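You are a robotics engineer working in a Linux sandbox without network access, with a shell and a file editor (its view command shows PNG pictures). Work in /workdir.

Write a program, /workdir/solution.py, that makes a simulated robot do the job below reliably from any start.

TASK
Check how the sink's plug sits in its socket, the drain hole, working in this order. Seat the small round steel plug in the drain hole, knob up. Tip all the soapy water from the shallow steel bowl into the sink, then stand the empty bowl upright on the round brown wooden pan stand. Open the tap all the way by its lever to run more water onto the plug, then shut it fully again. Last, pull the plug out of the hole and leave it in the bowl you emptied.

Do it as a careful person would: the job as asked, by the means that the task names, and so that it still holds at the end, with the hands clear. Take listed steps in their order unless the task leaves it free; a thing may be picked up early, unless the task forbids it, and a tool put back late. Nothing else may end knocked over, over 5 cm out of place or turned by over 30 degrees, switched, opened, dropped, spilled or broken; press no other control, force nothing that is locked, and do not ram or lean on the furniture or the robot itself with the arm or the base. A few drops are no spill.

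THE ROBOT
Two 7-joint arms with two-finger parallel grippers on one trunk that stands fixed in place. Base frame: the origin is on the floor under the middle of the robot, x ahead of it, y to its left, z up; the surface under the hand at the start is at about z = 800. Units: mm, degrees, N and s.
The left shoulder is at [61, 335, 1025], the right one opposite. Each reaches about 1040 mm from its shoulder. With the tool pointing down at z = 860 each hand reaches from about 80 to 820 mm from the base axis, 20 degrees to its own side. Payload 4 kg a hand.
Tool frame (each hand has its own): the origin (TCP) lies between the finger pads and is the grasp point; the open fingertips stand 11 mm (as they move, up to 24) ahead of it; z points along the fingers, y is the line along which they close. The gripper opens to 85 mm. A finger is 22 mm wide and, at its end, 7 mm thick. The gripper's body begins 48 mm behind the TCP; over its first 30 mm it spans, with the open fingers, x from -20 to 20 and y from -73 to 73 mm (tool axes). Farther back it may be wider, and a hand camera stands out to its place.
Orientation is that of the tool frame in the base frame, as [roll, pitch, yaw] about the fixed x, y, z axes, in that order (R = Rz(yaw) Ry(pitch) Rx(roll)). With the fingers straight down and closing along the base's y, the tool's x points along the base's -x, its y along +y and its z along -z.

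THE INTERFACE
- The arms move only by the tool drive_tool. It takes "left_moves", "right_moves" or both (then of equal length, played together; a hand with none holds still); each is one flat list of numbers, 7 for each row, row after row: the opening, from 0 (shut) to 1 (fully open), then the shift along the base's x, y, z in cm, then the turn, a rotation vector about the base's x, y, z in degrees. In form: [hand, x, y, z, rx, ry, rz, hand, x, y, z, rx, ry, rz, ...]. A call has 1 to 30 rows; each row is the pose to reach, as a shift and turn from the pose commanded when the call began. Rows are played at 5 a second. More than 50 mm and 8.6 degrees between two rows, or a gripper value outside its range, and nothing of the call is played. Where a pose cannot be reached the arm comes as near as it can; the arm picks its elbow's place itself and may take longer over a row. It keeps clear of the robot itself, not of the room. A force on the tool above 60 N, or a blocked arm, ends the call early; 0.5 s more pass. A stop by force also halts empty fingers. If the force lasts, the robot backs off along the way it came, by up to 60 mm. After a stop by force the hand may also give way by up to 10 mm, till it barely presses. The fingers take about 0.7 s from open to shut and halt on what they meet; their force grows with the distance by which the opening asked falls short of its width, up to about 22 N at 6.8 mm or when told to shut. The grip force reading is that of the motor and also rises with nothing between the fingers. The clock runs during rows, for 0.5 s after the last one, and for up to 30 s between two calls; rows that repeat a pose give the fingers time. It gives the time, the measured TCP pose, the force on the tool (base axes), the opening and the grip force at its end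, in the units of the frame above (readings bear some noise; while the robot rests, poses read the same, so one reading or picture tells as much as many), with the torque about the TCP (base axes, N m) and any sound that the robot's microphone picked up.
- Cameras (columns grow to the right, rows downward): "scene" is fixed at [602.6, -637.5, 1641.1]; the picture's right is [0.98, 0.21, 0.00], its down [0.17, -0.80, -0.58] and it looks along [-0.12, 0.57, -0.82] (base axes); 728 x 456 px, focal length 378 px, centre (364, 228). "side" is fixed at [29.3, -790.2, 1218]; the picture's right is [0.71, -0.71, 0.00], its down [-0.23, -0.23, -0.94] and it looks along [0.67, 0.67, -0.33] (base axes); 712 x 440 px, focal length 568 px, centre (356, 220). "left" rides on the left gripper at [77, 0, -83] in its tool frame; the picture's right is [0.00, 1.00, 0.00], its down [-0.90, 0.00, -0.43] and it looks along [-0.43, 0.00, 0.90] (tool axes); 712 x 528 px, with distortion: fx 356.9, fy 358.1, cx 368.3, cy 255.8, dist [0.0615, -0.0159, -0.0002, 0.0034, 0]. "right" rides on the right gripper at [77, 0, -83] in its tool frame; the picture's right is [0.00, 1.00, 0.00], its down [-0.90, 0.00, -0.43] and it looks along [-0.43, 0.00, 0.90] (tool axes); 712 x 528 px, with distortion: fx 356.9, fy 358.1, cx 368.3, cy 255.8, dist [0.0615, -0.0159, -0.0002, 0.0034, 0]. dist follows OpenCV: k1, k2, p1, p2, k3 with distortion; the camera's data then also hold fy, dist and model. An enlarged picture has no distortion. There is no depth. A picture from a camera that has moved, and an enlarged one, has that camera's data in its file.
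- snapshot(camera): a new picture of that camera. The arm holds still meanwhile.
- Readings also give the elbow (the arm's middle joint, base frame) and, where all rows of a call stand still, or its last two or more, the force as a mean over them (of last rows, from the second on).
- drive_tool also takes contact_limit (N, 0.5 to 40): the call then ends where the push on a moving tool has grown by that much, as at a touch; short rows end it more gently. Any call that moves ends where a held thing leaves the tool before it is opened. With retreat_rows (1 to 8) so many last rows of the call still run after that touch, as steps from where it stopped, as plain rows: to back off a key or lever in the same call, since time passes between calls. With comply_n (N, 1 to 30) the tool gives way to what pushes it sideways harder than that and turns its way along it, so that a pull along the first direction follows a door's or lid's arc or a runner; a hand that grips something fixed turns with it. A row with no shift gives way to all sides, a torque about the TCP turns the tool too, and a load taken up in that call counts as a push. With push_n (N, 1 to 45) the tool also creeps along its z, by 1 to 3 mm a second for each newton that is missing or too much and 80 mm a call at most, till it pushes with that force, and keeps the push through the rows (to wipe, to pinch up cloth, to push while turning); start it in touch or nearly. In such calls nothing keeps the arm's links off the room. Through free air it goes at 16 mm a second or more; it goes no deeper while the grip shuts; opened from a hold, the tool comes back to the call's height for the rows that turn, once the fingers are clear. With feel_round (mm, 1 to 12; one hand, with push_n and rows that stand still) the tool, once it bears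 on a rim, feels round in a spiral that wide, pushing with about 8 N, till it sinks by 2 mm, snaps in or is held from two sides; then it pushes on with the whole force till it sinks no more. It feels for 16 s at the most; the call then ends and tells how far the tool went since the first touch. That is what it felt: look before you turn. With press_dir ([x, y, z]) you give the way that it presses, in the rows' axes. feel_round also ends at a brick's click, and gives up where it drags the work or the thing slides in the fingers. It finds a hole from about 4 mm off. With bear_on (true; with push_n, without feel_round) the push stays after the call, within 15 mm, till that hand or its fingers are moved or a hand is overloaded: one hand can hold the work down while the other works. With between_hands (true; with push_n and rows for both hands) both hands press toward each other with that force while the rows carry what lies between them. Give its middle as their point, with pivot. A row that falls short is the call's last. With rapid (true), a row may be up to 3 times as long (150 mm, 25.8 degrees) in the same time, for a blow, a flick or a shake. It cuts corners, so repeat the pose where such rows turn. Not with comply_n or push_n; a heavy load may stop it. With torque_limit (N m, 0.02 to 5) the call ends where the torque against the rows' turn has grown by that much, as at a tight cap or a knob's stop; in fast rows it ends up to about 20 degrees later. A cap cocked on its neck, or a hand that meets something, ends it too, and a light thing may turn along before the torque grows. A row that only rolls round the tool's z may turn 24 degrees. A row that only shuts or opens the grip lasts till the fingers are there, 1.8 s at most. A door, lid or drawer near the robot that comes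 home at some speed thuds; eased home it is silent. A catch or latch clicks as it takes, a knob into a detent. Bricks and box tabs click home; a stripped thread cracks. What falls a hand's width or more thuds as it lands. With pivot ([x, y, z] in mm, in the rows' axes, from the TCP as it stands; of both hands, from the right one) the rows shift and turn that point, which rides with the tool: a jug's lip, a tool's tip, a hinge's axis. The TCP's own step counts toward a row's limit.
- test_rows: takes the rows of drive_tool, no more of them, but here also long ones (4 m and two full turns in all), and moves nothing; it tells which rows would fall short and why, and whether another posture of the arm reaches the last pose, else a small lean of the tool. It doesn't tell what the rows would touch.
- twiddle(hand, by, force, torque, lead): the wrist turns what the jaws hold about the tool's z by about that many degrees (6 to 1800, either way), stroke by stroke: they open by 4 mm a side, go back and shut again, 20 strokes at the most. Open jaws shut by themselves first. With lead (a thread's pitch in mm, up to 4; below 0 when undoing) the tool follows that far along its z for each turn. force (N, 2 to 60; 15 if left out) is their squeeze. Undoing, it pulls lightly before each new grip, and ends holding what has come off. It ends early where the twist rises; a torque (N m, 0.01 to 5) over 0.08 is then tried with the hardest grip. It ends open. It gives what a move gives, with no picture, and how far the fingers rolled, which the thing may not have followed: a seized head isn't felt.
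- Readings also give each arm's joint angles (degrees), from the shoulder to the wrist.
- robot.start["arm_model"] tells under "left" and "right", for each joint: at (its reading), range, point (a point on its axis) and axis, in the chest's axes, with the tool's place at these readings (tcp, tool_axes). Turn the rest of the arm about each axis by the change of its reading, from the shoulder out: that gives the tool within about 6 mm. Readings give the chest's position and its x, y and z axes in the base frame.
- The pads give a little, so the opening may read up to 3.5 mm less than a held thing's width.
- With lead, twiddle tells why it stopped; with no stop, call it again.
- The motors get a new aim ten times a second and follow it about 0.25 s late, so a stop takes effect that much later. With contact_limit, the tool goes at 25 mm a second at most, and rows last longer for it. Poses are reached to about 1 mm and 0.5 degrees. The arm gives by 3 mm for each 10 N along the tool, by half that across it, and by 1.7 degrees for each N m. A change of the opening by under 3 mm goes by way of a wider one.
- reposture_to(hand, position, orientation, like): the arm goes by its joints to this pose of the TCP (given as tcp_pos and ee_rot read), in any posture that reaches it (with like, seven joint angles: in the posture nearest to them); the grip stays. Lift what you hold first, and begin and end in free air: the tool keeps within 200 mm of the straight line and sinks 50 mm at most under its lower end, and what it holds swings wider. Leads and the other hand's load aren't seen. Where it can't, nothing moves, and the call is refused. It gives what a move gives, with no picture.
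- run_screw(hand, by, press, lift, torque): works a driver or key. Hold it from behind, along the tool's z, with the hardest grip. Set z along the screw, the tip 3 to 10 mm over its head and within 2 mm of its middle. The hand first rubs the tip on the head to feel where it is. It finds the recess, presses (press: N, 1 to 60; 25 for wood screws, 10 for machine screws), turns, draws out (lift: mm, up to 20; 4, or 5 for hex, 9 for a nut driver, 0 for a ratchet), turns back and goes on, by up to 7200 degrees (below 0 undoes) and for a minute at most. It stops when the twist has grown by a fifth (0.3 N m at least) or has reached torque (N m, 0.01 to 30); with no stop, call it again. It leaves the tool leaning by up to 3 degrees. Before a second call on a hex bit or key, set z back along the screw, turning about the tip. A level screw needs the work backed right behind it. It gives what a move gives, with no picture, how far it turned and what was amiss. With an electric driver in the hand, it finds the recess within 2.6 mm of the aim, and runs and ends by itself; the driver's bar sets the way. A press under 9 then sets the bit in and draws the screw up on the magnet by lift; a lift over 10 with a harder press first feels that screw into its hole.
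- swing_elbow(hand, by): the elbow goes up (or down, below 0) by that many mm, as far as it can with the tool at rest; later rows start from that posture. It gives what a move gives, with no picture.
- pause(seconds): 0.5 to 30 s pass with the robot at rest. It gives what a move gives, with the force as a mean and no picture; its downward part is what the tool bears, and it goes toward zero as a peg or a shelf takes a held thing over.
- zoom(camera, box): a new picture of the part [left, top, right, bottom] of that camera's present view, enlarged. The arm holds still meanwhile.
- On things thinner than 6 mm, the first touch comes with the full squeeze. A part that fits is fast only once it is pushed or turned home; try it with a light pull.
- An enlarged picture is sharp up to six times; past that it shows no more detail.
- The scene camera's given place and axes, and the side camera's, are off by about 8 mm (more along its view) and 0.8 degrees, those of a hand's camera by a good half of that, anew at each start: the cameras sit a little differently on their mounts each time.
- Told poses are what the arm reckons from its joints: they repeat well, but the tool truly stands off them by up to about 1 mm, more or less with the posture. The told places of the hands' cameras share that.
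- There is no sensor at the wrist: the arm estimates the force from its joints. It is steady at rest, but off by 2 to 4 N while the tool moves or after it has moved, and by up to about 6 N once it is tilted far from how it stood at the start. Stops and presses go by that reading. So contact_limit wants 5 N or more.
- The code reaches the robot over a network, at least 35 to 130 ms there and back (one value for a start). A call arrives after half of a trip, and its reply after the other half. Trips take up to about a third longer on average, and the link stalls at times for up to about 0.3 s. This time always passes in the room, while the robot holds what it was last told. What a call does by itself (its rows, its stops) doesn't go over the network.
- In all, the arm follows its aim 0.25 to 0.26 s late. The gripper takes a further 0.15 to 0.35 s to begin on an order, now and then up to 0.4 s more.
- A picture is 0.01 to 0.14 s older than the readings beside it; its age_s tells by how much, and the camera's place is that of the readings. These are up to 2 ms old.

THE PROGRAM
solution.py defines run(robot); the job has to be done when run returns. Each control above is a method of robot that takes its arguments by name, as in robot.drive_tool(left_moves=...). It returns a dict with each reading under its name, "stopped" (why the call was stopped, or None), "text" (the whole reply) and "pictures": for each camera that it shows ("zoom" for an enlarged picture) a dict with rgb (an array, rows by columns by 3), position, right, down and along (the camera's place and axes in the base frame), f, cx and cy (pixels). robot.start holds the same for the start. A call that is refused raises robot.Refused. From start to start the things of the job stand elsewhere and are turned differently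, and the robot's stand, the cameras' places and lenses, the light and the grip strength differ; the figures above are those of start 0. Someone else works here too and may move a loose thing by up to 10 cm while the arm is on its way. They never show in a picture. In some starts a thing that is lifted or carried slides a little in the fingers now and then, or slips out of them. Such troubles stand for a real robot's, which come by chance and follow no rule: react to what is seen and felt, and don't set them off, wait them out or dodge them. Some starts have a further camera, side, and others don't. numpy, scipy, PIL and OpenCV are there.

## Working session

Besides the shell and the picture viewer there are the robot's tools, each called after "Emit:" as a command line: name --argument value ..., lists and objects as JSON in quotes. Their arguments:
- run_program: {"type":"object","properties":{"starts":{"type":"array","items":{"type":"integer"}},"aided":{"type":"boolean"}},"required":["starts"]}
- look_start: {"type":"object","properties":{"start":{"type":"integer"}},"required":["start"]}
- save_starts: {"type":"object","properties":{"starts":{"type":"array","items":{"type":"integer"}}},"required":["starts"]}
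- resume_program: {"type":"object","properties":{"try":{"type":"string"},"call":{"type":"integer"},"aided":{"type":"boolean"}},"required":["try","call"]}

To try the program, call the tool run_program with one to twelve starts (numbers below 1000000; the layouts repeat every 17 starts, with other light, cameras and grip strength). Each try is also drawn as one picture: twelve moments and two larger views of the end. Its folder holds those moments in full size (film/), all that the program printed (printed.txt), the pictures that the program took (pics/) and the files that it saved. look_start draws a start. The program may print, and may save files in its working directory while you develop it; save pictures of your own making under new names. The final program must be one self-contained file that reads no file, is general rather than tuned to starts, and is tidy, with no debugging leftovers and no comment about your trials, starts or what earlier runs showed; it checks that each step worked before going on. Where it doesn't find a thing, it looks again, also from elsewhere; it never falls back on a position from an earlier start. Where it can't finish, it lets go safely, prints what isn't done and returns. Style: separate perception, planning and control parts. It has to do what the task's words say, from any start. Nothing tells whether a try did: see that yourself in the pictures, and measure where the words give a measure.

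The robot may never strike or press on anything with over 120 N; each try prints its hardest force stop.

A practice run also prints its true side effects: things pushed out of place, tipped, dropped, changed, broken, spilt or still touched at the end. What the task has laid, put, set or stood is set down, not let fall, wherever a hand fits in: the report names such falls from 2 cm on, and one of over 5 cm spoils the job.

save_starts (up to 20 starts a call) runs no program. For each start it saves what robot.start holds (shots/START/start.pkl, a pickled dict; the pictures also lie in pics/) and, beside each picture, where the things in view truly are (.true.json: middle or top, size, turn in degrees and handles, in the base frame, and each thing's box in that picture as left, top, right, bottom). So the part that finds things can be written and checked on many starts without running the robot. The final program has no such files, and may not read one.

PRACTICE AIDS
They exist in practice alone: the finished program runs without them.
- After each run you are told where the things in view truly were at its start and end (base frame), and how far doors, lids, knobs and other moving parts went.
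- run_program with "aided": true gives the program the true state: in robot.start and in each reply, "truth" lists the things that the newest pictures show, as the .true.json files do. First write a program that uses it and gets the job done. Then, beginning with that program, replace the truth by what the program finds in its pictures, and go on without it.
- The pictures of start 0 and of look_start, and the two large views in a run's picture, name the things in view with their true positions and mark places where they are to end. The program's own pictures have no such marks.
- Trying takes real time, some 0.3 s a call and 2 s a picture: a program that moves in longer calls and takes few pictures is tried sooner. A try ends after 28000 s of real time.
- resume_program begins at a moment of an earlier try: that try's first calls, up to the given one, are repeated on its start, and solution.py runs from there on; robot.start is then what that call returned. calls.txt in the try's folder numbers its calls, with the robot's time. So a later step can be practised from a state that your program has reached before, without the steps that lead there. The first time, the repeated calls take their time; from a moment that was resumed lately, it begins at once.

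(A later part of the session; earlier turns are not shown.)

```bash
cd /workdir && cat src/1_see.py
```

```text
# ======================================================================================
# Perception
# ======================================================================================

def small_pose(numbers):
    """Pose of three shifts and a rotation vector."""
    return Pose(np.array(numbers[:3], float), turn(*numbers[3:6]))


def sink_pose(numbers):
    """The sink's frame from the drain's place and a yaw."""
    return Pose(np.array(numbers[:3], float), turn(z=numbers[3]))


NO_SHIFT = small_pose(np.zeros(6))
CLOSE_VIEW = 520.0                      # from farther off, steel is not told from steel
BOWL_FIT = 0.58                         # how well the bowl's shape has to fit a picture


class View:
    """A picture with its camera. A hand's picture also knows where the fingers hide the room."""

    def __init__(self, picture, mount=NO_SHIFT, tool=None, width=None):
        rgb = np.asarray(picture["rgb"], np.float32)
        self.told = Pose(np.array(picture["position"], float),
                         np.array([picture[axis] for axis in ("right", "down", "along")], float).T)
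        self.camera = self.told @ mount
        self.focal = np.array([picture["f"], picture.get("fy") or picture["f"]], float)
        self.centre = np.array([picture["cx"], picture["cy"]], float)
        self.distortion = np.array(picture.get("dist", np.zeros(5)), float)
        self.size = np.array(rgb.shape[1::-1])
        floor = 0.1 * float(np.mean(rgb)) + 3.0
        self.bright = np.log(cv2.GaussianBlur(rgb.mean(axis=2), (0, 0), 0.8) + floor)
        smooth = np.log(cv2.GaussianBlur(rgb, (0, 0), 2.0) + floor)
        self.warm = 3.0 * (smooth[..., 0] - 0.5 * (smooth[..., 1] + smooth[..., 2]))
        gx, gy = (cv2.Sobel(self.bright, cv2.CV_32F, *order) / 8.0 for order in ((1, 0), (0, 1)))
        self.lines = np.dstack([gx * gx - gy * gy, 2.0 * gx * gy]) / (gx * gx + gy * gy + 0.02 ** 2)[..., None]
        self.tool, self.clear = tool, np.ones(rgb.shape[:2], np.uint8)
        if tool is not None:
            self._hide_fingers(width)

    def hide(self, corners):
        """Leave out what lies behind the hull of these points."""
        cv2.fillConvexPoly(self.clear, cv2.convexHull(self.pixels(corners).astype(np.int32)), 0)

    def _hide_fingers(self, width):
        inner, tip = width / 2.0 - 2.0, 26.0 - 13.0 * (width / 85.0) ** 2
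        pad = [(x, y, z) for x in (-13, 13) for y in (inner, inner + 12) for z in (tip, tip - 40)]
        link = [(x, y, tip - 36) for x in (-14, 14) for y in (inner, inner + 18)]
        link += [(x, y, -60) for x in (-21, 19) for y in (min(inner, 12), inner / 3.5 + 64)]
        for side in (-1, 1):
            for corners in (pad, link):
                self.hide(self.tool.to_world(np.array(corners) * [1, side, 1]))

    def mounted(self, error):
        """This view, with the error in its camera's mounting taken out."""
        view = copy.copy(self)
        view.camera = self.told @ error
        return view

    def unmasked(self):
        view = copy.copy(self)
        view.clear = np.ones_like(self.clear)
        return view

    def pixels(self, points):
        local = self.camera.to_local(points)
        depth = np.maximum(local[..., 2], 1.0)
        x, y = np.clip(local[..., 0] / depth, -1.6, 1.6), np.clip(local[..., 1] / depth, -1.6, 1.6)
        k1, k2, p1, p2, k3 = self.distortion
        r2 = np.minimum(x * x + y * y, 2.0)
        radial = 1.0 + r2 * (k1 + r2 * (k2 + r2 * k3))
        bent = np.stack([x * radial + 2 * p1 * x * y + p2 * (r2 + 2 * x * x),
                         y * radial + 2 * p2 * x * y + p1 * (r2 + 2 * y * y)], axis=-1)
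        return np.where(local[..., 2:] > 1.0, bent * self.focal + self.centre, -1.0)

    @staticmethod
    def sample(layer, pixels):
        table = pixels.astype(np.float32).reshape(-1, pixels.shape[-2], 2)
        return cv2.remap(layer, table, None, cv2.INTER_LINEAR).reshape(pixels.shape[:-1])

    def shows(self, pixels):
        inside = np.all((pixels >= 2.0) & (pixels <= self.size - 3.0), axis=-1)
        return inside & (self.sample(self.clear, pixels) > 0)

    def values(self, layer, points):
        """A layer's values at those of the points that are in view."""
        pixels = self.pixels(points)
        return self.sample(layer, pixels)[self.shows(pixels)]


@dataclass(frozen=True)
class Outline:
    """Points on a thing's edge, each with the edge's direction and that towards its brighter side.

    The layer says what makes the edge: a step in "bright" or "warm", or "lines" of either sign.
    """
    points: np.ndarray
    along: np.ndarray
    inward: np.ndarray
    layer: str = "bright"

    def at(self, pose):
        return Outline(pose.to_world(self.points), self.along @ pose.R.T, self.inward @ pose.R.T, self.layer)


def circle(radius, z, count, bright_inside=True, layer="bright"):
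    angles = np.linspace(0.0, 2.0 * np.pi, count, endpoint=False)
    outward = np.c_[np.cos(angles), np.sin(angles), np.zeros(count)]
    return Outline(radius * outward + UP * z, np.cross(UP, outward), -outward if bright_inside else outward, layer)


def straight_edges(edges, layer="bright"):
    """An outline of edges given as start, end, direction towards the bright side, number of points."""
    rows = [[point, np.subtract(end, start) / length(np.subtract(end, start)), inward]
            for start, end, inward, count in edges for point in np.linspace(start, end, count)]
    return Outline(*np.array(rows, float).transpose(1, 0, 2), layer)


def rim_outline():
    (x, y), z, corner = SINK_RIM, SINK_DEPTH + 1.0, 22.0
    return straight_edges([([-x, corner - y, z], [-x, y - corner, z], [1, 0, 0], 40),
                           ([corner - x, y, z], [x - corner, y, z], [0, -1, 0], 40),
                           ([corner - x, -y, z], [x - corner, -y, z], [0, 1, 0], 40)])


def fingers_outline():
    """The tips of the fully open fingers, in the tool frame."""
    y = FULL_OPENING / 2.0
    return straight_edges([edge for s in (-1, 1) for edge in (
        ([7.0, s * y, 10.5], [-8.0, s * y, 10.5], [0, 0, 1], 10),
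        ([10.0, s * (y + 2), 8.5], [10.0, s * (y + 5), 8.5], [0, 0, 1], 6),
        ([-11.0, s * y, 6.0], [-11.0, s * y, -17.0], [-1, 0, 0], 10))])


FINGERS_OUTLINE = fingers_outline()
RIM_OUTLINE = rim_outline()
DRAIN_OUTLINE = circle(DRAIN_RING_R, 0.0, 36, bright_inside=False)
FLANGE_OUTLINE = circle(DRAIN_FLANGE_R, 0.0, 60, bright_inside=False)
BOWL_OUTLINE = circle(BOWL_R + 0.5, BOWL_H, 90, layer="lines")

# A shape is the outlines by which a thing is known.
PLUG_TOP_SHAPE = (circle(KNOB_R + 1.0, KNOB_Z, 24, layer="lines"), circle(PLUG_TOP_R, PLUG_H, 36, layer="lines"))
PLUG_SHAPE = (PLUG_TOP_SHAPE[0], circle(PLUG_R, PLUG_H / 2.0, 48, layer="lines"))
PLUG_ON_DARK_SHAPE = (*PLUG_SHAPE, circle(PLUG_R, PLUG_H / 2.0, 48))
BOWL_SHAPE = (BOWL_OUTLINE, circle(BOWL_R + 0.5, BOWL_H, 45))
STAND_SHAPE = (circle(STAND_R, STAND_H / 2.0, 72, layer="warm"),)
STREAM_SHAPE = (straight_edges([([0.0, 0.0, 50.0], [0.0, 0.0, 330.0], [1, 0, 0], 60)], layer="lines"),)


def edge_votes(view, outline, shifts, blur):
    """For each shift of an outline: how many of its points lie on an edge, and how many are in view.

    The edge may be off by about the blur (mm).
    """
    if outline.layer == "lines":
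        distance = np.min(np.linalg.norm(shifts + outline.points.mean(axis=0) - view.camera.p, axis=1))
        spread = max(0.45 * blur * view.focal[0] / distance, 0.6)
        field = cv2.GaussianBlur(view.lines * view.clear[..., None], (0, 0), spread)
        field /= np.linalg.norm(field, axis=2, keepdims=True) + 0.06
    votes, seen = [], []
    for part in np.array_split(shifts, len(shifts) // 4000 + 1):
        points = outline.points + part[:, None]
        inside, outside = (view.pixels(points + sign * blur * outline.inward) for sign in (1, -1))
        visible = view.shows(inside) & view.shows(outside)
        if outline.layer == "lines":
            middle, (dx, dy) = (inside + outside) / 2.0, np.moveaxis(inside - outside, -1, 0)
            vote = (view.sample(field[..., 0], middle) * (dx * dx - dy * dy)
                    + view.sample(field[..., 1], middle) * 2.0 * dx * dy) / (dx * dx + dy * dy + 1e-9)
            vote = vote * np.abs(vote)
        else:
            layer = getattr(view, outline.layer)
            step = view.sample(layer, inside) - view.sample(layer, outside)
            vote = step / (np.abs(step) + 0.15)
        votes.append(np.sum(visible * vote, axis=1))
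        seen.append(visible.sum(axis=1))
    return np.concatenate(votes), np.concatenate(seen)


def trace_edges(view, outline, reach):
    """Look for the edge within reach (mm) of each point. Gives the points in view, and of
    these the edge's pixel, the direction across the edge and whether there is one."""
    middle = view.pixels(outline.points)
    along = view.pixels(outline.points + outline.along) - middle
    inward = view.pixels(outline.points + outline.inward) - middle
    across = along[:, ::-1] * [1, -1] / (np.linalg.norm(along, axis=1, keepdims=True) + 1e-9)
    scale = np.sum(across * inward, axis=1)
    across *= np.sign(scale)[:, None]
    span = np.maximum(np.abs(scale) * reach, 2.5)
    steps = np.linspace(-1.0, 1.0, 41) * span[:, None]
    line = middle[:, None] + steps[..., None] * across[:, None]
    slope = view.sample(view.bright, line + across[:, None]) - view.sample(view.bright, line - across[:, None])
    if outline.layer == "lines":
        slope = np.abs(slope)
    visible = view.shows(line).all(axis=1)
    best = np.argmax(slope, axis=1)
    rows = np.arange(len(best))
    found = (best > 0) & (best < 40) & (slope[rows, best] > 0.03)
    return visible, line[rows, best], across, found


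def fit_outlines(scene_of, guess, spread, reaches, start=None):
    """Fit numbers so that outlines lie on the pictures' edges.

    scene_of turns the numbers into (view, outline) pairs; spread is how far each number may
    be from its guess. Gives the numbers, and for each pair the points on an edge and in view.
    """
    guess, spread = np.array(guess, float), np.array(spread, float)
    numbers = guess if start is None else start
    for reach in reaches:
        traces = [trace_edges(view, outline, reach) for view, outline in scene_of(numbers)]

        def gaps(trial):
            return [np.sum((view.pixels(outline.points) - edge) * across, axis=1)[visible & found]
                    for (view, outline), (visible, edge, across, found) in zip(scene_of(trial), traces)]

        def misfit(trial):
            gap, softness = np.concatenate(gaps(trial)), max(0.25 * reach, 0.7)
            return np.r_[np.sign(gap) * softness * np.sqrt(np.log1p((gap / softness) ** 2)),
                         2.0 * (trial - guess) / spread]

        numbers = least_squares(misfit, numbers, x_scale=spread, max_nfev=15).x
    return numbers, [(int(np.sum(np.abs(gap) < 2.0)), int(trace[0].sum())) for gap, trace in zip(gaps(numbers), traces)]


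def grid(xs, ys, z):
    return np.array([[x, y, z] for x in xs for y in ys], float)


def search(views, shape, shifts, blur, least_seen):
    """How well a shape fits at each shift, 0 to 1, over all the views.

    Points that are hidden count against it once less than the share least_seen is in view.
    """
    votes, seen = np.sum([edge_votes(view, outline, shifts, blur) for view in views for outline in shape], axis=0)
    return votes / np.maximum(seen, least_seen * sum(len(outline.points) for outline in shape))


def rough_sink(views):
    """The drain's place to about a centimetre, or None."""
    xs, ys = np.arange(400.0, 900.0, 4.0), np.arange(-240.0, 240.0, 4.0)
    shifts = grid(xs, ys, COUNTER_Z - SINK_DEPTH)
    rim = search(views, [RIM_OUTLINE], shifts, 10.0, 0.5 * len(views))
    drain = np.mean([cv2.dilate(search([view], [DRAIN_OUTLINE], shifts, 4.5, 1.0).reshape(len(xs), -1),
                                np.ones((5, 5))).ravel() for view in views], axis=0)
    best = np.argmax(rim + drain)
    return shifts[best] if rim[best] > 0.5 and drain[best] > 0.3 else None


def survey_sink(views, finger_views, rough):
    """The sink's frame and the mounting error of each hand's camera; None if the pictures disagree.

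    views are (hand, view) pairs; finger_views are such pairs with the open fingers before the basin.
    """
    def mounts_of(numbers):
        return {hand: small_pose(numbers[4 + 6 * k:]) for k, hand in enumerate(HANDS)}

    def scene_of(numbers, fingers=()):
        sink, mounts = sink_pose(numbers), mounts_of(numbers)
        outlines = RIM_OUTLINE.at(sink), DRAIN_OUTLINE.at(sink)
        return ([(view.mounted(mounts[hand]), outline) for hand, view in views for outline in outlines]
                + [(view.mounted(mounts[hand]), FINGERS_OUTLINE.at(view.tool)) for hand, view in fingers])

    guess = np.r_[rough, np.zeros(13)]
    spread = [20.0, 20.0, 4.0, 2.0] + [4.0, 4.0, 8.0, 0.5, 0.5, 0.5] * 2
    fingers = [(hand, view.unmasked()) for hand, view in finger_views]
    numbers, _ = fit_outlines(scene_of, guess, spread, (16.0, 9.0, 5.0))
    numbers, support = fit_outlines(lambda trial: scene_of(trial, fingers), guess, spread, (5.0, 3.0, 2.0), numbers)
    on_edge, seen = np.sum(support, axis=0)
    return (sink_pose(numbers), mounts_of(numbers)) if on_edge > 0.65 * seen else None


def in_basin(sink, places, margin=0.0):
    from_middle = np.abs(sink.to_local(places)[..., :2] - [BASIN_MIDDLE_X, 0.0])
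    return np.all(from_middle < np.array(BASIN_HALF) - margin, axis=-1)


def counter_places(sink, step):
    """Places on the counter around the basin."""
    places = sink.to_world(grid(np.arange(COUNTER_FRONT_X, BACK_WALL_X, step),
                                np.arange(-640.0, SIDE_WALL_Y, step), SINK_DEPTH))
    return places[~in_basin(sink, places)]


def basin_places(sink, step, radius):
    """Places on the basin's floor for a thing of this radius."""
    places = places_around(sink.p, 240.0, step)
    return places[in_basin(sink, places, radius + 4.0)]


def places_around(middle, reach, step):
    offsets = np.arange(-reach, reach + 0.1, step)
    return middle + grid(offsets, offsets, 0.0)


def find_round(view, shape, places, step, least_fit, least_seen=0.5):
    """The foot of a round thing that stands level at one of these places, or None."""
    fits = search([view], shape, places, step, least_seen)
    best, best_fit = None, least_fit
    for _ in range(4):
        rough = places[np.argmax(fits)]
        fits = np.where(np.linalg.norm(places - rough, axis=1) < 4.0 * step, -1.0, fits)
        near = places_around(rough, 1.5 * step, 0.15 * step)
        fine = search([view], shape, near, 0.45 * step, least_seen)
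        if fine.max() > best_fit:
            weight = np.maximum(fine - fine.max() + 0.04, 0.0)
            best, best_fit = weight @ near / weight.sum(), fine.max()
    return best


def plug_on_counter(view, sink, bowl, bottle):
    """The plug's foot on the dark counter or on the sink's rim, or None.

    The tap's base and, from above, the bottle's cap look much like it; their places are left out.
    """
    places = counter_places(sink, 4.0)
    places = places[beyond(places, sink.to_world(LEVER_PIVOT * [1, 0, 1]), 50.0)]
    if bowl is not None:
        places = places[beyond(places, bowl, BOWL_R)]
    if bottle is not None:
        cap_share = min(BOTTLE_H / (view.camera.p[2] - bottle[2]), 1.0)
        places = places[beyond(places + cap_share * (view.camera.p - places), bottle, BOTTLE_R)]
    on_steel = np.all(np.abs(sink.to_local(places)[:, :2]) < np.array(SINK_RIM) + PLUG_R, axis=1)
    plug = find_round(view, PLUG_ON_DARK_SHAPE, places, 4.0, 0.56)
    return find_round(view, PLUG_SHAPE, places[on_steel], 4.0, 0.53) if plug is None else plug


def bare_ring(view, sink):
    """The points of the drain's black ring that show, and their share; None if the drain is hidden."""
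    ring = circle(DRAIN_RING_R - 5.0, 0.0, 36).at(sink).points
    ring = ring[view.shows(view.pixels(ring))]
    floor = view.values(view.bright, circle(DRAIN_FLANGE_R + 10.0, 0.0, 36).at(sink).points)
    if len(ring) < 24 or len(floor) < 12:
        return None
    dark = np.median(floor) - view.values(view.bright, ring) > 0.68
    return ring[dark], float(dark.mean())


def drain_state(view, sink):
    """The drain is open if a good part of its black ring shows; else it is covered, or hidden from this view."""
    bare = bare_ring(view, sink)
    return "hidden" if bare is None else "open" if bare[1] > 0.3 else "covered"


def plug_in_basin(view, sink):
    """The plug's foot on the basin's floor, or None. It cannot lie where the drain's ring shows."""
    places, bare = basin_places(sink, 3.0, PLUG_R), bare_ring(view, sink)
    if bare is None:
        places = places[beyond(places, sink.p, 30.0)]
    else:
        places = places[np.sum(np.linalg.norm(places[:, None] - bare[0], axis=2) < PLUG_R - 4.0, axis=1) < 4]
    return find_round(view, PLUG_SHAPE, places, 3.0, 0.5)


def plug_in_bowl(view, bowl):
    return find_round(view, PLUG_SHAPE, places_around(bowl + UP * BOWL_FLOOR, 39.0, 3.0), 3.0, 0.48)


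def plug_on_drain(view, sink):
    """The plug's foot if it lies on or by the drain, dry or under water; else None."""
    if drain_state(view, sink) != "covered":
        return None
    return find_round(view, PLUG_TOP_SHAPE, places_around(sink.p, 30.0, 2.0), 2.0, 0.42)


def is_close(view, place):
    return length(view.camera.p - place) < CLOSE_VIEW


def plug_anywhere(view, sink, bowl, bottle):
    """The plug's foot on the counter or, as far as this view is close enough, on steel; else None."""
    plug = None
    if is_close(view, sink.p):
        plug = plug_on_drain(view, sink)
        plug = plug_in_basin(view, sink) if plug is None else plug
    if plug is None and bowl is not None and length(view.camera.p - bowl) < CLOSE_VIEW - 150.0:
        plug = plug_in_bowl(view, bowl)
    return plug_on_counter(view, sink, bowl, bottle) if plug is None else plug


def drain_middle(view, sink):
    """The middle of the drain's flange as this view has it."""
    flat, [(on_edge, seen)] = fit_outlines(
        lambda xy: [(view, FLANGE_OUTLINE.at(small_pose([*xy, sink.p[2], 0.0, 0.0, 0.0])))],
        sink.p[:2], [3.0, 3.0], (4.0, 2.5, 1.5))
    return np.r_[flat, sink.p[2]] if on_edge > max(0.6 * seen, 20) else sink.p


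def bowl_places(sink, stand):
    """Where the bowl may stand: on the counter, on the stand or in the basin."""
    places = counter_places(sink, 5.0)
    if stand is not None:
        places[~beyond(places, stand, STAND_R), 2] += STAND_H
    return np.vstack([places, basin_places(sink, 5.0, BOWL_FOOT_R)])


def bowl_at(view, places):
    return find_round(view, BOWL_SHAPE, places, 5.0, BOWL_FIT)


def bowl_leaning_on(view, stand):
    """For a bowl with one side on the stand, the place on the counter under its rim's middle; else None."""
    best, best_fit = None, 0.0
    for distance, heading in product((85.0, 105.0, 130.0), np.arange(0.0, 360.0, 30.0)):
        away, slope = turn(z=heading)[:, 0], STAND_H / distance
        lean = NO_SHIFT.turned(turn(*np.degrees(slope * np.cross(UP, away))), UP * BOWL_H).raised(slope * BOWL_FOOT_R)
        shape = [outline.at(lean) for outline in BOWL_SHAPE]
        bowl = find_round(view, shape, places_around(stand + distance * away, 25.0, 5.0), 5.0, BOWL_FIT)
        fit = 0.0 if bowl is None else search([view], shape, bowl[None], 2.0, 0.5)[0]
        if fit > best_fit:
            best, best_fit = bowl, fit
    return best


def bowl_anywhere(view, sink, stand):
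    """The bowl's foot, or None. One that leans on the stand can pass for a level one a little aside."""
    bowl = bowl_at(view, bowl_places(sink, stand))
    may_lean = stand is not None and (bowl is None or -14.0 < flat_distance(bowl, stand) - STAND_R < BOWL_FOOT_R)
    leaning = bowl_leaning_on(view, stand) if may_lean else None
    return bowl if leaning is None else leaning


def stand_at(view, places, least_seen=0.5):
    """The stand's foot: a disc that is somewhat warmer in colour, all over, than the counter around it."""
    stand = find_round(view, STAND_SHAPE, places, 5.0, 0.48, least_seen)
    if stand is None:
        return None
    top = view.values(view.warm, np.vstack([circle(r, STAND_H, 40).points for r in (30.0, 48.0, 62.0)]) + stand)
    around = view.values(view.warm, circle(STAND_R + 14.0, 0.0, 60).points + stand)
    if min(len(top), len(around)) < 10:
        return None
    warmth = top - np.median(around)
    return stand if np.mean((warmth > 0.12) & (warmth < 1.1)) > 0.75 else None


def stand_beside_bowl(view, sink, bowl):
    """The stand's foot if part of it shows beside the bowl; None if the bowl covers it."""
    view.hide(np.vstack([circle(BOWL_R + 4.0, BOWL_H, 24).points, circle(BOWL_FOOT_R + 4.0, 0.0, 24).points]) + bowl)
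    places = counter_places(sink, 5.0)
    return stand_at(view, places[~beyond(places, bowl, 160.0)], least_seen=0.25)


def bottle_on_counter(view, sink):
    """The foot of the red bottle, the one tall thing by the sink, or None.

    Seen from above, it covers the counter from its foot outwards.
    """
    places = counter_places(sink, 5.0)
    pixels = view.pixels(places[:, None])
    red = places[(view.shows(pixels) & (view.sample(view.warm, pixels) > 2.8))[:, 0]]
    if len(red) < 40:
        return None
    away = (red - view.camera.p) * [1, 1, 0]
    ranges = np.linalg.norm(away, axis=1)
    front = ranges < np.sort(ranges)[10] + 20.0
    return red[front].mean(axis=0) + 20.0 * away[front].mean(axis=0) / ranges[front].mean()


def stream_fit(view, sink):
    """How clearly a stream of water runs down from the spout, 0 to 1."""
    places = places_around(sink.to_world(SPOUT_OUTLET * [1, 1, 0]), 9.0, 1.5)
    return float(search([view], STREAM_SHAPE, places, 2.5, 0.4).max())
```

```bash
cd /workdir && cat src/2_plan.py src/3_control.py
```

```text
# ======================================================================================
# Planning
# ======================================================================================

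KNOB_IN_TOOL = np.array([-4.0, 0.0, 16.0])      # where the knob lies between the pads
PLUG_LEAN = 36.0
BOWL_LEAN = 30.0                        # puts the pads' diagonal upright on the bowl's wall
LEVER_LEAN = 52.0
POUR_TILT = 100.0
POUR_PLACES = (-55.0, -40.0, -20.0, -70.0)     # along the basin's edge
CARRY_HEIGHT = 25.0                     # things are carried low, so that a slip does no harm
STAND_CLEARANCE = 45.0                  # leaves room for a bowl that has slid down in the fingers
LIFT_HEIGHT = 16.0
BOWL_LIFT = 14.0                        # from much higher, a full bowl that slides down sloshes over
SAFE_MARGIN = 5.0                       # a way with less room than this is not chosen
SWING_MARGIN = 15.0                     # the same for moves by the joints
AMPLE_MARGIN = 30.0                     # more room than this is no better
GOOD_ENOUGH = 52.0                      # a rating at which the search for a better way ends
SWIVELS = (0.0, 30.0, -30.0, 60.0, -60.0)
ELBOW_SLACK = 20.0                      # the robot picks the elbow's place itself, about this near to the model's
STRAIGHT_WRIST = 18.0                   # with the wrist bent less than this, the elbow strays farther
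UPRIGHT_ARM = 4.0                       # with the upper arm this near to upright, the shoulder's angles are a toss-up
START_LIFTS = (0.0, 80.0, -60.0, 160.0)     # a way then begins higher or lower

# The hand as spheres in the tool frame: x, y, z, radius.
HAND_SPHERES = np.array(
    [[0, 0, z, 39] for z in (-105, -140, -175, -210, -245)]
    + [[0, 0, -309, 58], [0, 0, -70, 24], [84, 0, -96, 19], [55, 0, -113, 12], [-38, 0, -100, 27]]
    + [[x, s * y, z, r] for s in (-1, 1)
       for x, y, z, r in ((60, 27, -149, 23), (0, 50, -64, 20), (0, 40, -28, 16), (0, 26, 2, 13))],
    float)
# For each sphere of the upper arm, the forearm and the hand: how much it goes along with the elbow.
ELBOW_SHARE = np.r_[np.linspace(0.0, 1.0, 8)[1:], np.linspace(1.0, 0.0, 7)[1:], np.zeros(len(HAND_SPHERES))]


def hand_axes(heading, lean):
    """Fingers leaning from straight down towards a heading, the camera on the upper side."""
    return turn(z=heading) @ turn(y=-lean) @ np.diag([1.0, -1.0, -1.0])


def bearing(v):
    return float(np.degrees(np.arctan2(v[1], v[0])))


def knob_grip(plug_foot, heading):
    axes = hand_axes(heading, PLUG_LEAN)
    return Pose(plug_foot + UP * KNOB_Z - axes @ KNOB_IN_TOOL, axes)


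def plug_way(plug_foot, heading, slant):
    """The way down to the knob: far, near, just above, there. A slant way ducks under the spout."""
    grip, back = knob_grip(plug_foot, heading), -slant * turn(z=heading)[:, 0]
    return [grip.shifted(85.0 * back + 205.0 * UP), grip.shifted(35.0 * back + 70.0 * UP), grip.raised(25.0), grip]


def rim_grip(side, sag=0.0):
    """The tool in the frame of a bowl: origin in the rim's middle, x the way it will pour.

    A lifted bowl sags in the fingers; the hand makes up for that.
    """
    return Pose(np.array([-2.0, -side * (BOWL_R - 6.0), -22.0]),
                turn(x=side * (BOWL_FLARE + sag)) @ hand_axes(0.0, BOWL_LEAN))


def bowl_grip(bowl_foot, heading, side, sag=0.0):
    return bowl_frame(bowl_foot + UP * BOWL_H, heading) @ rim_grip(side, sag)


def bowl_way(bowl_foot, heading, side, slant):
    """The way down to the bowl's wall: far, near, just above, there. A slant way ducks under the spout."""
    grip, back = bowl_grip(bowl_foot, heading, side), -slant * turn(z=heading)[:, 0]
    return [grip.shifted(100.0 * back + 195.0 * UP), grip.shifted(30.0 * back + 100.0 * UP), grip.raised(60.0), grip]


def bowl_frame(rim_middle, heading):
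    return Pose(np.asarray(rim_middle, float), turn(z=heading))


def bowl_under(tool, side, sag):
    """The foot of the bowl that the tool holds."""
    return tool.to_world(rim_grip(side, sag).to_local(-UP * BOWL_H))


def low_lift(foot, stand):
    """How high over the counter the full bowl is held at a place: just clear of it, and of the stand."""
    gap = flat_distance(foot, stand) - BOWL_FOOT_R - STAND_R
    return BOWL_LIFT + STAND_H * float(np.clip((35.0 - gap) / 25.0, 0.0, 1.0))


def low_way(start, goal, stand, side, sag):
    """Tool poses that carry the full bowl to a goal, rising only where the stand is in its way."""
    poses = subdivide(start, [goal], 14.0, 8.0)
    feet = [bowl_under(pose, side, sag) for pose in poses]
    return [pose.raised(stand[2] + low_lift(foot, stand) - foot[2]) for pose, foot in zip(poses, feet)]


def pour_way(sink, stand, side, x, sag):
    """Tool poses that tip the bowl over the basin's edge, at x along it.

    As long as it is full the bowl stays low over the counter, where it has not far to fall.
    """
    edge = np.array([x, side * BASIN_HALF[1], SINK_DEPTH])
    place = edge + [0.0, side * 25.0, 0.0]
    level = bowl_frame(place + UP * (low_lift(sink.to_world(place), stand) + BOWL_H), -90.0 * side)
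    return [sink @ level.turned(turn(x=side * POUR_TILT * share), edge).shifted(
        share * np.array([0.0, -side * 25.0, 20.0])) @ rim_grip(side, sag) for share in np.linspace(0.0, 1.0, 7)]


def way_out_of_basin(sink, side, foot):
    """Places for the bowl's foot that lead from the basin's floor to above its edge, clear of the spout."""
    return [foot + UP * 40.0] + [sink.to_world([-80.0, side * 110.0, z]) for z in (40.0, SINK_DEPTH + CARRY_HEIGHT)]


def past_the_spout(sink, side, start):
    """Tool poses that lead round the front of the spout to this side of the basin."""
    _, y, z = sink.to_local(start.p)
    return [Pose(sink.to_world([-120.0, across, max(z, SINK_DEPTH + 60.0)]), start.R) for across in (y, side * 150.0)]


def way_into_bowl(start, bowl_foot, heading):
    """Tool poses that take the held plug over the bowl's rim: beside it, above its middle, on its floor."""
    grip = knob_grip(bowl_foot + UP * BOWL_FLOOR, heading)
    above = grip.raised(BOWL_H + CARRY_HEIGHT)
    away = (start.p - above.p) * [1, 1, 0]
    if length(away) > BOWL_R:
        away *= (BOWL_R + PLUG_R + 20.0) / length(away)
    return [above.shifted(away), above, grip]


def bowl_place(sink, stand):
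    """Where the bowl's foot goes on the stand: in the middle, unless the rim would meet the wall."""
    place = sink.to_local(stand) + UP * STAND_H
    place[0] = min(place[0], BACK_WALL_X - BOWL_R - 5.0)
    return sink.to_world(place)


def lever_grip(sink, heading, angle):
    """The tool holding the lever's rod when the lever is opened by this angle."""
    axes = turn(x=LEVER_SPLAY) @ hand_axes(heading, LEVER_LEAN)
    shut = Pose(LEVER_HANDLE - 6.0 * axes[:, 2], axes)
    return sink @ shut.turned(turn(y=-angle), LEVER_PIVOT)


def camera_over(place, height, heading, lean=25.0):
    """The tool pose whose camera looks at a place from this height."""
    axes = hand_axes(heading, lean)
    sight = axes @ np.array([-0.43, 0.0, 0.90])
    camera = np.asarray(place, float) + sight * height / sight[2]
    return Pose(camera - axes @ np.array([77.0, 0.0, -83.0]), axes)


def subdivide(start, waypoints, step, angle):
    """Poses along straight lines through the waypoints, at most step and angle apart."""
    poses = []
    for goal in waypoints:
        count = int(np.ceil(max(length(goal.p - start.p) / step,
                                length(turn_between(start.R, goal.R)) / angle, 1e-6)))
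        poses += [start.towards(goal, k / count) for k in range(1, count + 1)]
        start = goal
    return poses


class Kinematics:
    """An arm's joints, from the model that the robot gives."""

    REACH_UNIT = 300.0                  # mm that weigh as much as a radian
    LIMIT_ZONE = 16.0                   # this near to a joint's limit, the robot moves the others instead
    UPPER_ARM_TILT, UPPER_ARM_ROLL, ELBOW, WRIST_BEND = 1, 2, 3, 5

    def __init__(self, start, hand):
        model = start["arm_model"][hand]
        chest = Pose(np.array(start["chest position"], float), np.array(start["chest axes"], float).T)
        self.home = np.array(model["at"], float)
        self.low, self.high = np.array(model["range"], float).T
        self.points = chest.to_world(model["point"])
        axes = np.array(model["axis"], float) @ chest.R.T
        self.axes = axes / np.linalg.norm(axes, axis=1, keepdims=True)
        self.tool = chest @ Pose(np.array(model["tcp"], float), np.array(model["tool_axes"], float).T)
        self.shoulder = self.points[1]

    def forward(self, joints):
        """The tool's pose, with a point on each joint's axis and the axes."""
        R, p, points, axes = np.eye(3), np.zeros(3), [], []
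        for point, axis, angle in zip(self.points, self.axes, joints - self.home):
            points.append(R @ point + p)
            axes.append(R @ axis)
            step = turn(*(axis * angle))
            p, R = p + R @ (point - step @ point), R @ step
        return Pose(p, R) @ self.tool, np.array(points), np.array(axes)

    def solve(self, joints, goal, rounds, fixed=None):
        """Joints for a pose by least motion, as the robot picks them; None if out of reach."""
        for _ in range(rounds):
            tool, points, axes = self.forward(joints)
            error = np.r_[(goal.p - tool.p) / self.REACH_UNIT, np.radians(turn_between(tool.R, goal.R))]
            if length(error) < 2e-3:
                return joints
            jacobian = np.vstack([np.cross(axes, tool.p - points).T / self.REACH_UNIT, axes.T])
            ease = np.where(np.arange(len(joints)) == fixed, 0.0, 1.0)
            change = self._least_motion(jacobian, ease, error)
            tight = np.where(change > 0.0, self.high - joints, joints - self.low) < self.LIMIT_ZONE
            if tight.any():
                change = self._least_motion(jacobian, np.where(tight, 0.03, 1.0) * ease, error)
            joints = np.clip(joints + change * min(1.0, 20.0 / (np.abs(change).max() + 1e-9)), self.low, self.high)
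        return None

    @staticmethod
    def _least_motion(jacobian, ease, error):
        eased = jacobian * ease
        return np.degrees(eased.T @ np.linalg.solve(eased @ jacobian.T + 1e-4 * np.eye(6), error))

    def follow(self, joints, poses):
        """The postures along a row of close poses; None if one is out of reach."""
        postures = []
        for pose in poses:
            joints = self.solve(joints, pose, 6)
            if joints is None:
                return None
            postures.append(joints)
        return postures

    def posture(self, goal, swivel):
        """Joints for a pose with the elbow up and swung aside by this roll of the upper arm."""
        for roll in (0.0, 110.0, -110.0):
            seed = np.array([0.8 * swivel, 25.0, swivel, 95.0, 0.0, 55.0, roll])
            joints = self.solve(seed, goal, 25, fixed=self.UPPER_ARM_ROLL)
            if joints is not None:
                return joints
        return None

    def joint_room(self, joints):
        """Degrees to the nearest joint limit or the stretched elbow."""
        return min(np.min(joints - self.low), np.min(self.high - joints), joints[self.ELBOW] - 15.0)

    def spheres(self, joints):
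        tool, points, _ = self.forward(joints)
        shoulder, elbow, wrist = points[1], points[self.ELBOW], points[self.WRIST_BEND]
        return np.vstack([np.c_[np.linspace(shoulder, elbow, 8)[1:], np.linspace(54.0, 72.0, 7)],
                          np.c_[np.linspace(elbow, wrist, 7)[1:], np.linspace(64.0, 50.0, 6)],
                          np.c_[tool.to_world(HAND_SPHERES[:, :3]), HAND_SPHERES[:, 3]]])


class Room:
    """What an arm must keep clear of: counter, basin, walls, shelf, tap and loose things."""

    def __init__(self, sink):
        self.sink = sink
        self.loose = {}
        arc = np.linspace(0.0, np.pi, 21)
        column_x = LEVER_PIVOT[0]
        self.tap = np.vstack([
            [[column_x, 0.0, z, 24.0] for z in np.arange(SINK_DEPTH, 265.0, 15.0)],
            [[column_x, 0.0, z, 13.0] for z in np.arange(270.0, SPOUT_ARC_Z, 15.0)],
            [[column_x + SPOUT_ARC_R * (np.cos(a) - 1), 0.0, SPOUT_ARC_Z + SPOUT_ARC_R * np.sin(a), 13.0]
             for a in arc],
            [[SPOUT_OUTLET[0], 0.0, z, 14.0] for z in np.arange(SPOUT_OUTLET[2], SPOUT_ARC_Z, 12.0)]])

    def put(self, name, foot, radius, height, hollow=False):
        """Note an upright round thing that stands in the way."""
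        self.loose[name] = (np.asarray(foot, float), radius, height, hollow)

    def remove(self, name):
        self.loose.pop(name, None)

    def clearances(self, spheres, other_arm, ignore=()):
        """The gap between each sphere and the nearest obstacle."""
        centres, radii = spheres[:, :3], spheres[:, 3]
        local = self.sink.to_local(centres)
        x, y, z = local.T
        corner = 50.0
        outside = np.abs(np.c_[x - BASIN_MIDDLE_X, y]) - (np.array(BASIN_HALF) - 10.0 - corner)
        to_basin_wall = corner - np.linalg.norm(np.maximum(outside, 0.0), axis=1)
        beside = np.maximum(np.maximum(to_basin_wall, COUNTER_FRONT_X - x), 0.0)
        above = z - SINK_DEPTH
        gaps = [np.where(beside > 0, np.hypot(beside, np.maximum(above, 0.0)), above), z,
                BACK_WALL_X - x, SIDE_WALL_Y - y,
                np.linalg.norm(np.maximum((local - SHELF_CORNER) * [-1, 1, -1], 0.0), axis=1),
                *(np.hypot(np.maximum(y - edge, 0.0), np.maximum(above - tall, 0.0)) for edge, tall in NEXT_COUNTER),
                self._to_spheres(local, self.tap), self._to_spheres(centres, other_arm) - 20.0]
        for name, (foot, radius, height, hollow) in self.loose.items():
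            if name not in ignore:
                out = np.linalg.norm((centres - foot)[:, :2], axis=1) - radius
                out = np.abs(out) if hollow else np.maximum(out, 0.0)
                gaps.append(np.hypot(out, np.maximum(centres[:, 2] - foot[2] - height, 0.0)))
        return np.min(gaps, axis=0) - radii

    @staticmethod
    def _to_spheres(points, spheres):
        return np.min(np.linalg.norm(points[:, None] - spheres[:, :3], axis=2) - spheres[:, 3], axis=1)


class Planner:
    """Rehearses an arm's ways on its model, and picks the one with the most room."""

    def __init__(self, arms, room):
        self.arms, self.room = arms, room
        self.last_start, self.bad_starts = None, []

    def note_dead_end(self):
        """The way that was last set out on did not work out; others are preferred from now on."""
        if self.last_start is not None:
            self.bad_starts.append(self.last_start)

    def rate(self, arm, waypoints, ignore=(), swing=None, least=SAFE_MARGIN):
        """How much room a way has, around the arm and in its joints; -inf if it is unsafe.

        It begins where the arm is. With swing, the arm gets to the first waypoint by moving its
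        joints straight to these angles.
        """
        model, swung, start = arm.model, [], arm.pose
        if swing is not None:
            swung, start, waypoints = list(np.linspace(arm.joints, swing, 20)), waypoints[0], waypoints[1:]
        led = model.follow(arm.joints if swing is None else swing, [start, *subdivide(start, waypoints, 30.0, 7.0)])
        if led is None:
            return -np.inf
        straightness = np.maximum(1.0 - np.abs(np.array(led)[1:, model.WRIST_BEND]) / STRAIGHT_WRIST, 0.0)
        straying = ELBOW_SLACK + np.minimum(12.0 * np.cumsum(np.r_[0.0, straightness]), 35.0)
        slack = np.outer(np.r_[np.zeros(len(swung)), straying], ELBOW_SHARE)

        other = next(a for a in self.arms.values() if a is not arm)
        obstacle = other.model.spheres(other.joints)
        gaps = np.array([self.room.clearances(model.spheres(q), obstacle, () if k < len(swung) else ignore)
                         for k, q in enumerate(swung + led)])
        joint_room = np.array([2.0 * model.joint_room(q) for q in swung + led])
        margins = np.minimum(np.min(gaps - slack, axis=1), joint_room)
        needed = np.r_[np.full(len(swung), SWING_MARGIN), np.full(len(led), least)]
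        if np.any(margins < np.minimum(needed, margins[0] - 1.0)):
            return -np.inf
        comfort = np.minimum(np.min(gaps - 2.0 * slack, axis=1), np.minimum(joint_room, AMPLE_MARGIN))
        return float(comfort[1:].min() + comfort.mean() - 15.0 * straightness.max(initial=0.0))

    def is_clear(self, arm, waypoints, ignore=()):
        return np.isfinite(self.rate(arm, waypoints, ignore, least=0.0))

    def choose(self, arm, options, way_of, ignore=()):
        """The option whose way, from where the tool is, has the most room. Earlier ones are preferred."""
        return self._best([(0.5 * rank, option) for rank, option in enumerate(options)],
                          lambda option: self.rate(arm, way_of(option), ignore))

    def choose_with_posture(self, arm, options, way_of, ignore=()):
        """Likewise, with the pose and the joint angles in which to begin the way."""
        starts = {}

        def rate(choice):
            first, *rest = way_of(choice[0])
            for lift in START_LIFTS if rest else START_LIFTS[:1]:
                start = first.raised(lift)
                joints = arm.model.posture(start, choice[1])
                if joints is None:
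                    return -np.inf
                if abs(joints[arm.model.UPPER_ARM_TILT]) >= UPRIGHT_ARM:
                    break
            starts[choice] = start, joints
            dead_ends = sum(np.abs(joints - bad).max() < 10.0 for bad in self.bad_starts)
            return self.rate(arm, [start, *rest], ignore, joints) - 20.0 * dead_ends

        choice = self._best([(0.5 * rank + abs(swivel) / 20.0, (option, swivel))
                             for rank, option in enumerate(options) for swivel in SWIVELS], rate)
        self.last_start = starts[choice][1]
        return choice[0], *starts[choice]

    @staticmethod
    def _best(priced_options, rate):
        best, best_score = None, -np.inf
        for price, option in sorted(priced_options, key=lambda entry: entry[0]):
            if best_score >= GOOD_ENOUGH - price:
                break
            score = rate(option) - price
            if score > best_score:
                best, best_score = option, score
        if best is None:
            raise Trouble("the arm has no safe way there")
        return best


def headings_near(heading, spread=135.0, step=15.0):
    offsets = sorted(np.arange(-spread, spread + 1.0, step), key=abs)
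    return [heading + offset for offset in offsets]


# ======================================================================================
# Control
# ======================================================================================

ROWS_PER_SECOND, MAX_ROWS = 5, 30
JOINT_SPEED = 42.0                      # faster than this, the robot swings the elbow as it likes
SWING_STEP = 28.0                       # longer moves by the joints do not keep to a straight course


class Link:
    """The robot, with its latest readings."""

    def __init__(self, robot):
        self.robot = robot
        self.readings = dict(robot.start)

    def call(self, tool, **arguments):
        try:
            reply = getattr(self.robot, tool)(**arguments)
        except self.robot.Refused as refusal:
            raise Trouble(f"{tool} was refused: {refusal}") from refusal
        self.readings.update(reply)
        return reply


class Arm:
    """Smooth moves, guarded moves, the grip and the camera of one arm."""

    def __init__(self, link, hand):
        self.link, self.hand = link, hand
        self.side = 1.0 if hand == "left" else -1.0
        self.model = Kinematics(link.robot.start, hand)
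        self.opening = min(self.width, FULL_OPENING)
        self.mount = NO_SHIFT

    def _read(self, name):
        return np.array(self.link.readings[f"{self.hand}_{name}"], float)

    @property
    def pose(self):
        return Pose(self._read("tcp_pos"),
                    Rotation.from_euler("xyz", self._read("ee_rot"), degrees=True).as_matrix())

    @property
    def joints(self):
        return self._read("joint angles")

    @property
    def width(self):
        return float(self._read("grip_width"))

    def look(self):
        picture = self.link.call("snapshot", camera=self.hand)["pictures"][self.hand]
        return View(picture, self.mount, self.pose, self.width)

    def weigh(self, seconds=1.0):
        """The downward force on the resting tool."""
        self.link.call("pause", seconds=seconds)
        return -float(self._read("wrist_force")[2])

    def play(self, poses, **options):
        """One row for each pose. Returns why the robot stopped early, or None."""
        for first in range(0, len(poses), MAX_ROWS):
            start, rows = self.pose, []
            for pose in poses[first:first + MAX_ROWS]:
                rows += [self.opening / FULL_OPENING, *((pose.p - start.p) / 10.0), *turn_between(start.R, pose.R)]
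            reply = self.link.call("drive_tool", **{f"{self.hand}_moves": [float(v) for v in rows]}, **options)
            if reply["stopped"]:
                return reply["stopped"]
        return None

    def glide(self, waypoints, speed, turn_rate):
        """Move through waypoints, easing in and out. Returns why it stopped early, or None."""
        poses = [self.pose, *subdivide(self.pose, waypoints, 15.0, 3.5)]
        spans = np.array([max(length(b.p - a.p) / speed, length(turn_between(a.R, b.R)) / turn_rate, 1e-3)
                          for a, b in zip(poses, poses[1:])])
        postures = self.model.follow(self.joints, poses)
        if postures is not None:
            spans = np.maximum(spans, np.abs(np.diff(postures, axis=0)).max(axis=1) / JOINT_SPEED)
        marks = np.r_[0.0, np.cumsum(spans)]
        count = max(2, int(np.ceil(marks[-1] * ROWS_PER_SECOND * np.pi / 2.0)))
        legs = int(np.ceil(count / (MAX_ROWS - 1)))
        eased = (1.0 - np.cos(np.linspace(0.0, np.pi, int(np.ceil(count / legs)) + 1)[1:])) / 2.0
        for leg in range(legs):
            rows = []
            for moment in marks[-1] * (leg + eased) / legs:
                k = min(int(np.searchsorted(marks, moment)), len(spans)) - 1
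                rows.append(poses[k].towards(poses[k + 1], (moment - marks[k]) / spans[k]))
            stopped = self.play(rows + rows[-1:])
            if stopped:
                return stopped
        return None

    def press(self, waypoints, force):
        """Creep through waypoints until something pushes back. True if it was stopped."""
        return self.play(subdivide(self.pose, waypoints, 3.5, 2.0), contact_limit=force) is not None

    def grip(self, opening):
        self.opening = opening
        self.play([self.pose])

    def swing(self, pose, joints):
        """Go to a pose along a straight course of the joints. Returns why it stopped early, or None."""
        count = int(np.ceil(max(np.abs(joints - self.joints).max(), 1.0) / SWING_STEP))
        postures = np.linspace(self.joints, joints, count + 1)[1:]
        for posture, goal in zip(postures, [self.model.forward(q)[0] for q in postures[:-1]] + [pose]):
            angles = Rotation.from_matrix(goal.R).as_euler("xyz", degrees=True)
            stopped = self.link.call("reposture_to", hand=self.hand, position=goal.p.tolist(),
                                     orientation=angles.tolist(), like=posture.tolist())["stopped"]
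            if stopped:
                return stopped
        return None
```

```bash
cd /workdir && ls runs/044_start149/film; cat dev/common.py | head -60; cat dev/mk.sh; cat dev/hook.py; python - <<'E'
import cv2, json, numpy as np
d='runs/044_start149/pics/'
names=['151_right','164_right','165_right','171_right','177_right','180_right']
ims=[]
for n in names:
    im=cv2.imread(d+n+'.png'); 
    cv2.putText(im,n,(5,20),0,0.7,(0,255,255),2)
    ims.append(im)
sheet=np.vstack([np.hstack(ims[:2]),np.hstack(ims[2:4]),np.hstack(ims[4:6])])
cv2.imwrite('/tmp/v149.png',sheet)
E
```

```text
00_0s.png
01_36s.png
02_88s.png
03_127s.png
04_182s.png
05_288s.png
06_402s.png
07_616s.png
08_721s.png
09_845s.png
10_1045s.png
11_1188s.png
import pickle, json, glob, os, numpy as np, cv2
def load(n):
    s=pickle.load(open(f'/workdir/shots/{n}/start.pkl','rb'))
    t={}
    for f in glob.glob(f'/workdir/shots/{n}/pics/*.true.json'):
        for th in json.load(open(f))['things']:
            t.setdefault(th['name'],th)
    return s,t
def sheet(ims,cols,path,scale=1.0,labels=None):
    ims=[cv2.resize(i,None,fx=scale,fy=scale,interpolation=cv2.INTER_AREA if scale<1 else cv2.INTER_CUBIC) for i in ims]
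    h=max(i.shape[0] for i in ims); w=max(i.shape[1] for i in ims)
    rows=(len(ims)+cols-1)//cols
    out=np.zeros((rows*h,cols*w,3),np.uint8)
    for k,i in enumerate(ims):
        if i.ndim==2: i=np.dstack([i]*3)
        i=np.ascontiguousarray(i)
        if labels: cv2.putText(i,str(labels[k]),(4,16),0,0.55,(255,255,0),2)
        out[k//cols*h:k//cols*h+i.shape[0],k%cols*w:k%cols*w+i.shape[1]]=i
    cv2.imwrite(path,out[:,:,::-1])
def pk(path): return pickle.load(open(path,'rb'))
cd /workdir; cat src/0_head.py src/1_see.py src/2_plan.py src/3_control.py src/4_job.py > dev/lib.py
if [ "$1" = dev ]; then cat dev/lib.py dev/hook.py > solution.py; fi
if [ "$1" = final ]; then cp dev/lib.py solution.py; fi


# ---- practice hook ----
import pickle, builtins, inspect, time, traceback
_OUT=open('out.txt','w'); _LOG=[]; _T={}; _S={'link':None}
np.set_printoptions(precision=1,suppress=True,linewidth=200)
def _p(*a): builtins.print(f"[{_S['link'].readings['clock'] if _S['link'] else 0:.0f}]",*a,file=_OUT,flush=True)
def print(*a): _p('!!',*a); builtins.print(*a)
_call=Link.call
def _who():
    return next((f.function for f in inspect.stack(0)[2:] if isinstance(f.frame.f_locals.get('self'),Job)),'')
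def call(self,tool,**kw):
    _S['link']=self; o=_call(self,tool,**kw)
    for th in o.get('truth',[]): _T[th['name']]=th
    if tool=='snapshot': _LOG.append((_who(),o['pictures'],{k:v for k,v in self.readings.items() if k not in('pictures','arm_model','truth')},dict(_T)))
    elif o.get('stopped'):
        h='left' if 'left_moves' in kw or kw.get('hand')=='left' else 'right'
        _p('stop' if 'contact_limit' in kw else '!! STOP',_who(),o['stopped'][:130] if 'contact_limit' not in kw else '',o[h+'_tcp_pos'],o[h+'_wrist_force'],o[h+'_grip_width'])
    if 'leant' in o.get('text','') or 'short' in o.get('text',''): _p('!! TEXT',_who(),[l for l in o['text'].split('\n') if 'leant' in l or 'short' in l])
    return o
Link.call=call
def _wrap(name,key=None):
    f=globals()[name]
    def g(*a,**k):
        r=f(*a,**k); t=_T.get(key); e=''
        if t and isinstance(r,np.ndarray):
            c=np.array(t['centre'][:2]+[t['foot_top_z'][0]]) if 'foot_top_z' in t and 'top' not in t else np.array(t['top']); e=f'err {r-c}'+(f' TILT {t["tilt"]}' if t.get('tilt',0)>3 else '')
        if name=='survey_sink' and r: e=[r[0].p,round(bearing(r[0].R[:,0]),2)]+[np.r_[m.p,turn_between(np.eye(3),m.R)] for m in r[1].values()]; _S['cal']=r; _p(name,*e); return r
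        if r is not None or name not in('bottle_on_counter',): _p(name,r,e)
        return r
    globals()[name]=g
for n,k in (('survey_sink',None),('plug_on_counter','plug'),('plug_in_basin','plug'),('plug_in_bowl','plug'),('plug_on_drain','plug'),('drain_middle','kitchen sink plug hole'),('bowl_at','steel bowl of soapy water'),('stand_at','wooden pan stand'),('stand_beside_bowl','wooden pan stand'),('bottle_on_counter','washing-up liquid'),('stream_fit',None),('drain_state',None)): _wrap(n,k)
def _m(cls,name):
    f=getattr(cls,name)
    def g(self,*a,**k):
        t=time.process_time(); r=f(self,*a,**k); (cls is Planner and name!='choose' and isinstance(r[0],Pose)) or _p(name,_who(),str((r[0],r[2]) if name=='choose_with_posture' else r).replace('np.float64','').replace('array',''),f'cpu {time.process_time()-t:.1f}' if cls is Planner else ''); return r
    setattr(cls,name,g)
_m(Planner,'choose'); _m(Planner,'choose_with_posture'); _m(Arm,'weigh'); _m(Job,'turn_lever')
_run=run
def run(robot):
    for th in robot.start.get('truth',[]): _T[th['name']]=th
    _LOG.append(('start',robot.start['pictures'],{k:v for k,v in robot.start.items() if k!='pictures'},dict(_T)))
    try: _run(robot)
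    except Exception: _p('!! CRASH',traceback.format_exc()); raise
    finally:
        pickle.dump([(t,{c:{k:v for k,v in p.items() if k!='rgb'}|{'png':cv2.imencode('.png',p['rgb'])[1]} for c,p in P.items()},o,T) for t,P,o,T in _LOG],open('log.pkl','wb'))
        if 'cal' in _S: pickle.dump((np.r_[_S['cal'][0].p,bearing(_S['cal'][0].R[:,0])],{h:np.r_[m.p,turn_between(np.eye(3),m.R)] for h,m in _S['cal'][1].items()}),open('cal.pkl','wb'))
_swing=Arm.swing
def _sw(self,pose,joints):
    r=_swing(self,pose,joints)
    if np.abs(self.joints-joints).max()>3: _p('DEV swing',_who(),joints,self.joints)
    return r
Arm.swing=_sw
_glide=Arm.glide
def _gl(self,waypoints,*a):
    q0=self.joints; Q=self.model.follow(q0,subdivide(self.pose,waypoints,15.,3.5)); r=_glide(self,waypoints,*a)
    if Q is not None and not r and np.abs(self.joints-Q[-1]).max()>4: _p('DEV glide',_who(),q0,Q[-1],self.joints)
    return r
Arm.glide=_gl
_cfb=Job.carry_full_bowl
def _cf(self,arm,goal):
    def rep(tag):
        if _T:
            _call(arm.link,'snapshot',camera='scene'); t=next((t for t in arm.link.readings.get('truth',[]) if 'soapy' in t['name']),None)
            if t: _p('BOWL',tag,t['centre'],t['tilt'],t['foot_top_z'],arm.pose.p,arm.width,arm._read('finger_force'))
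    rep('lifted')
    try: return _cfb(self,arm,goal)
    finally: rep('carried')
Job.carry_full_bowl=_cf
```

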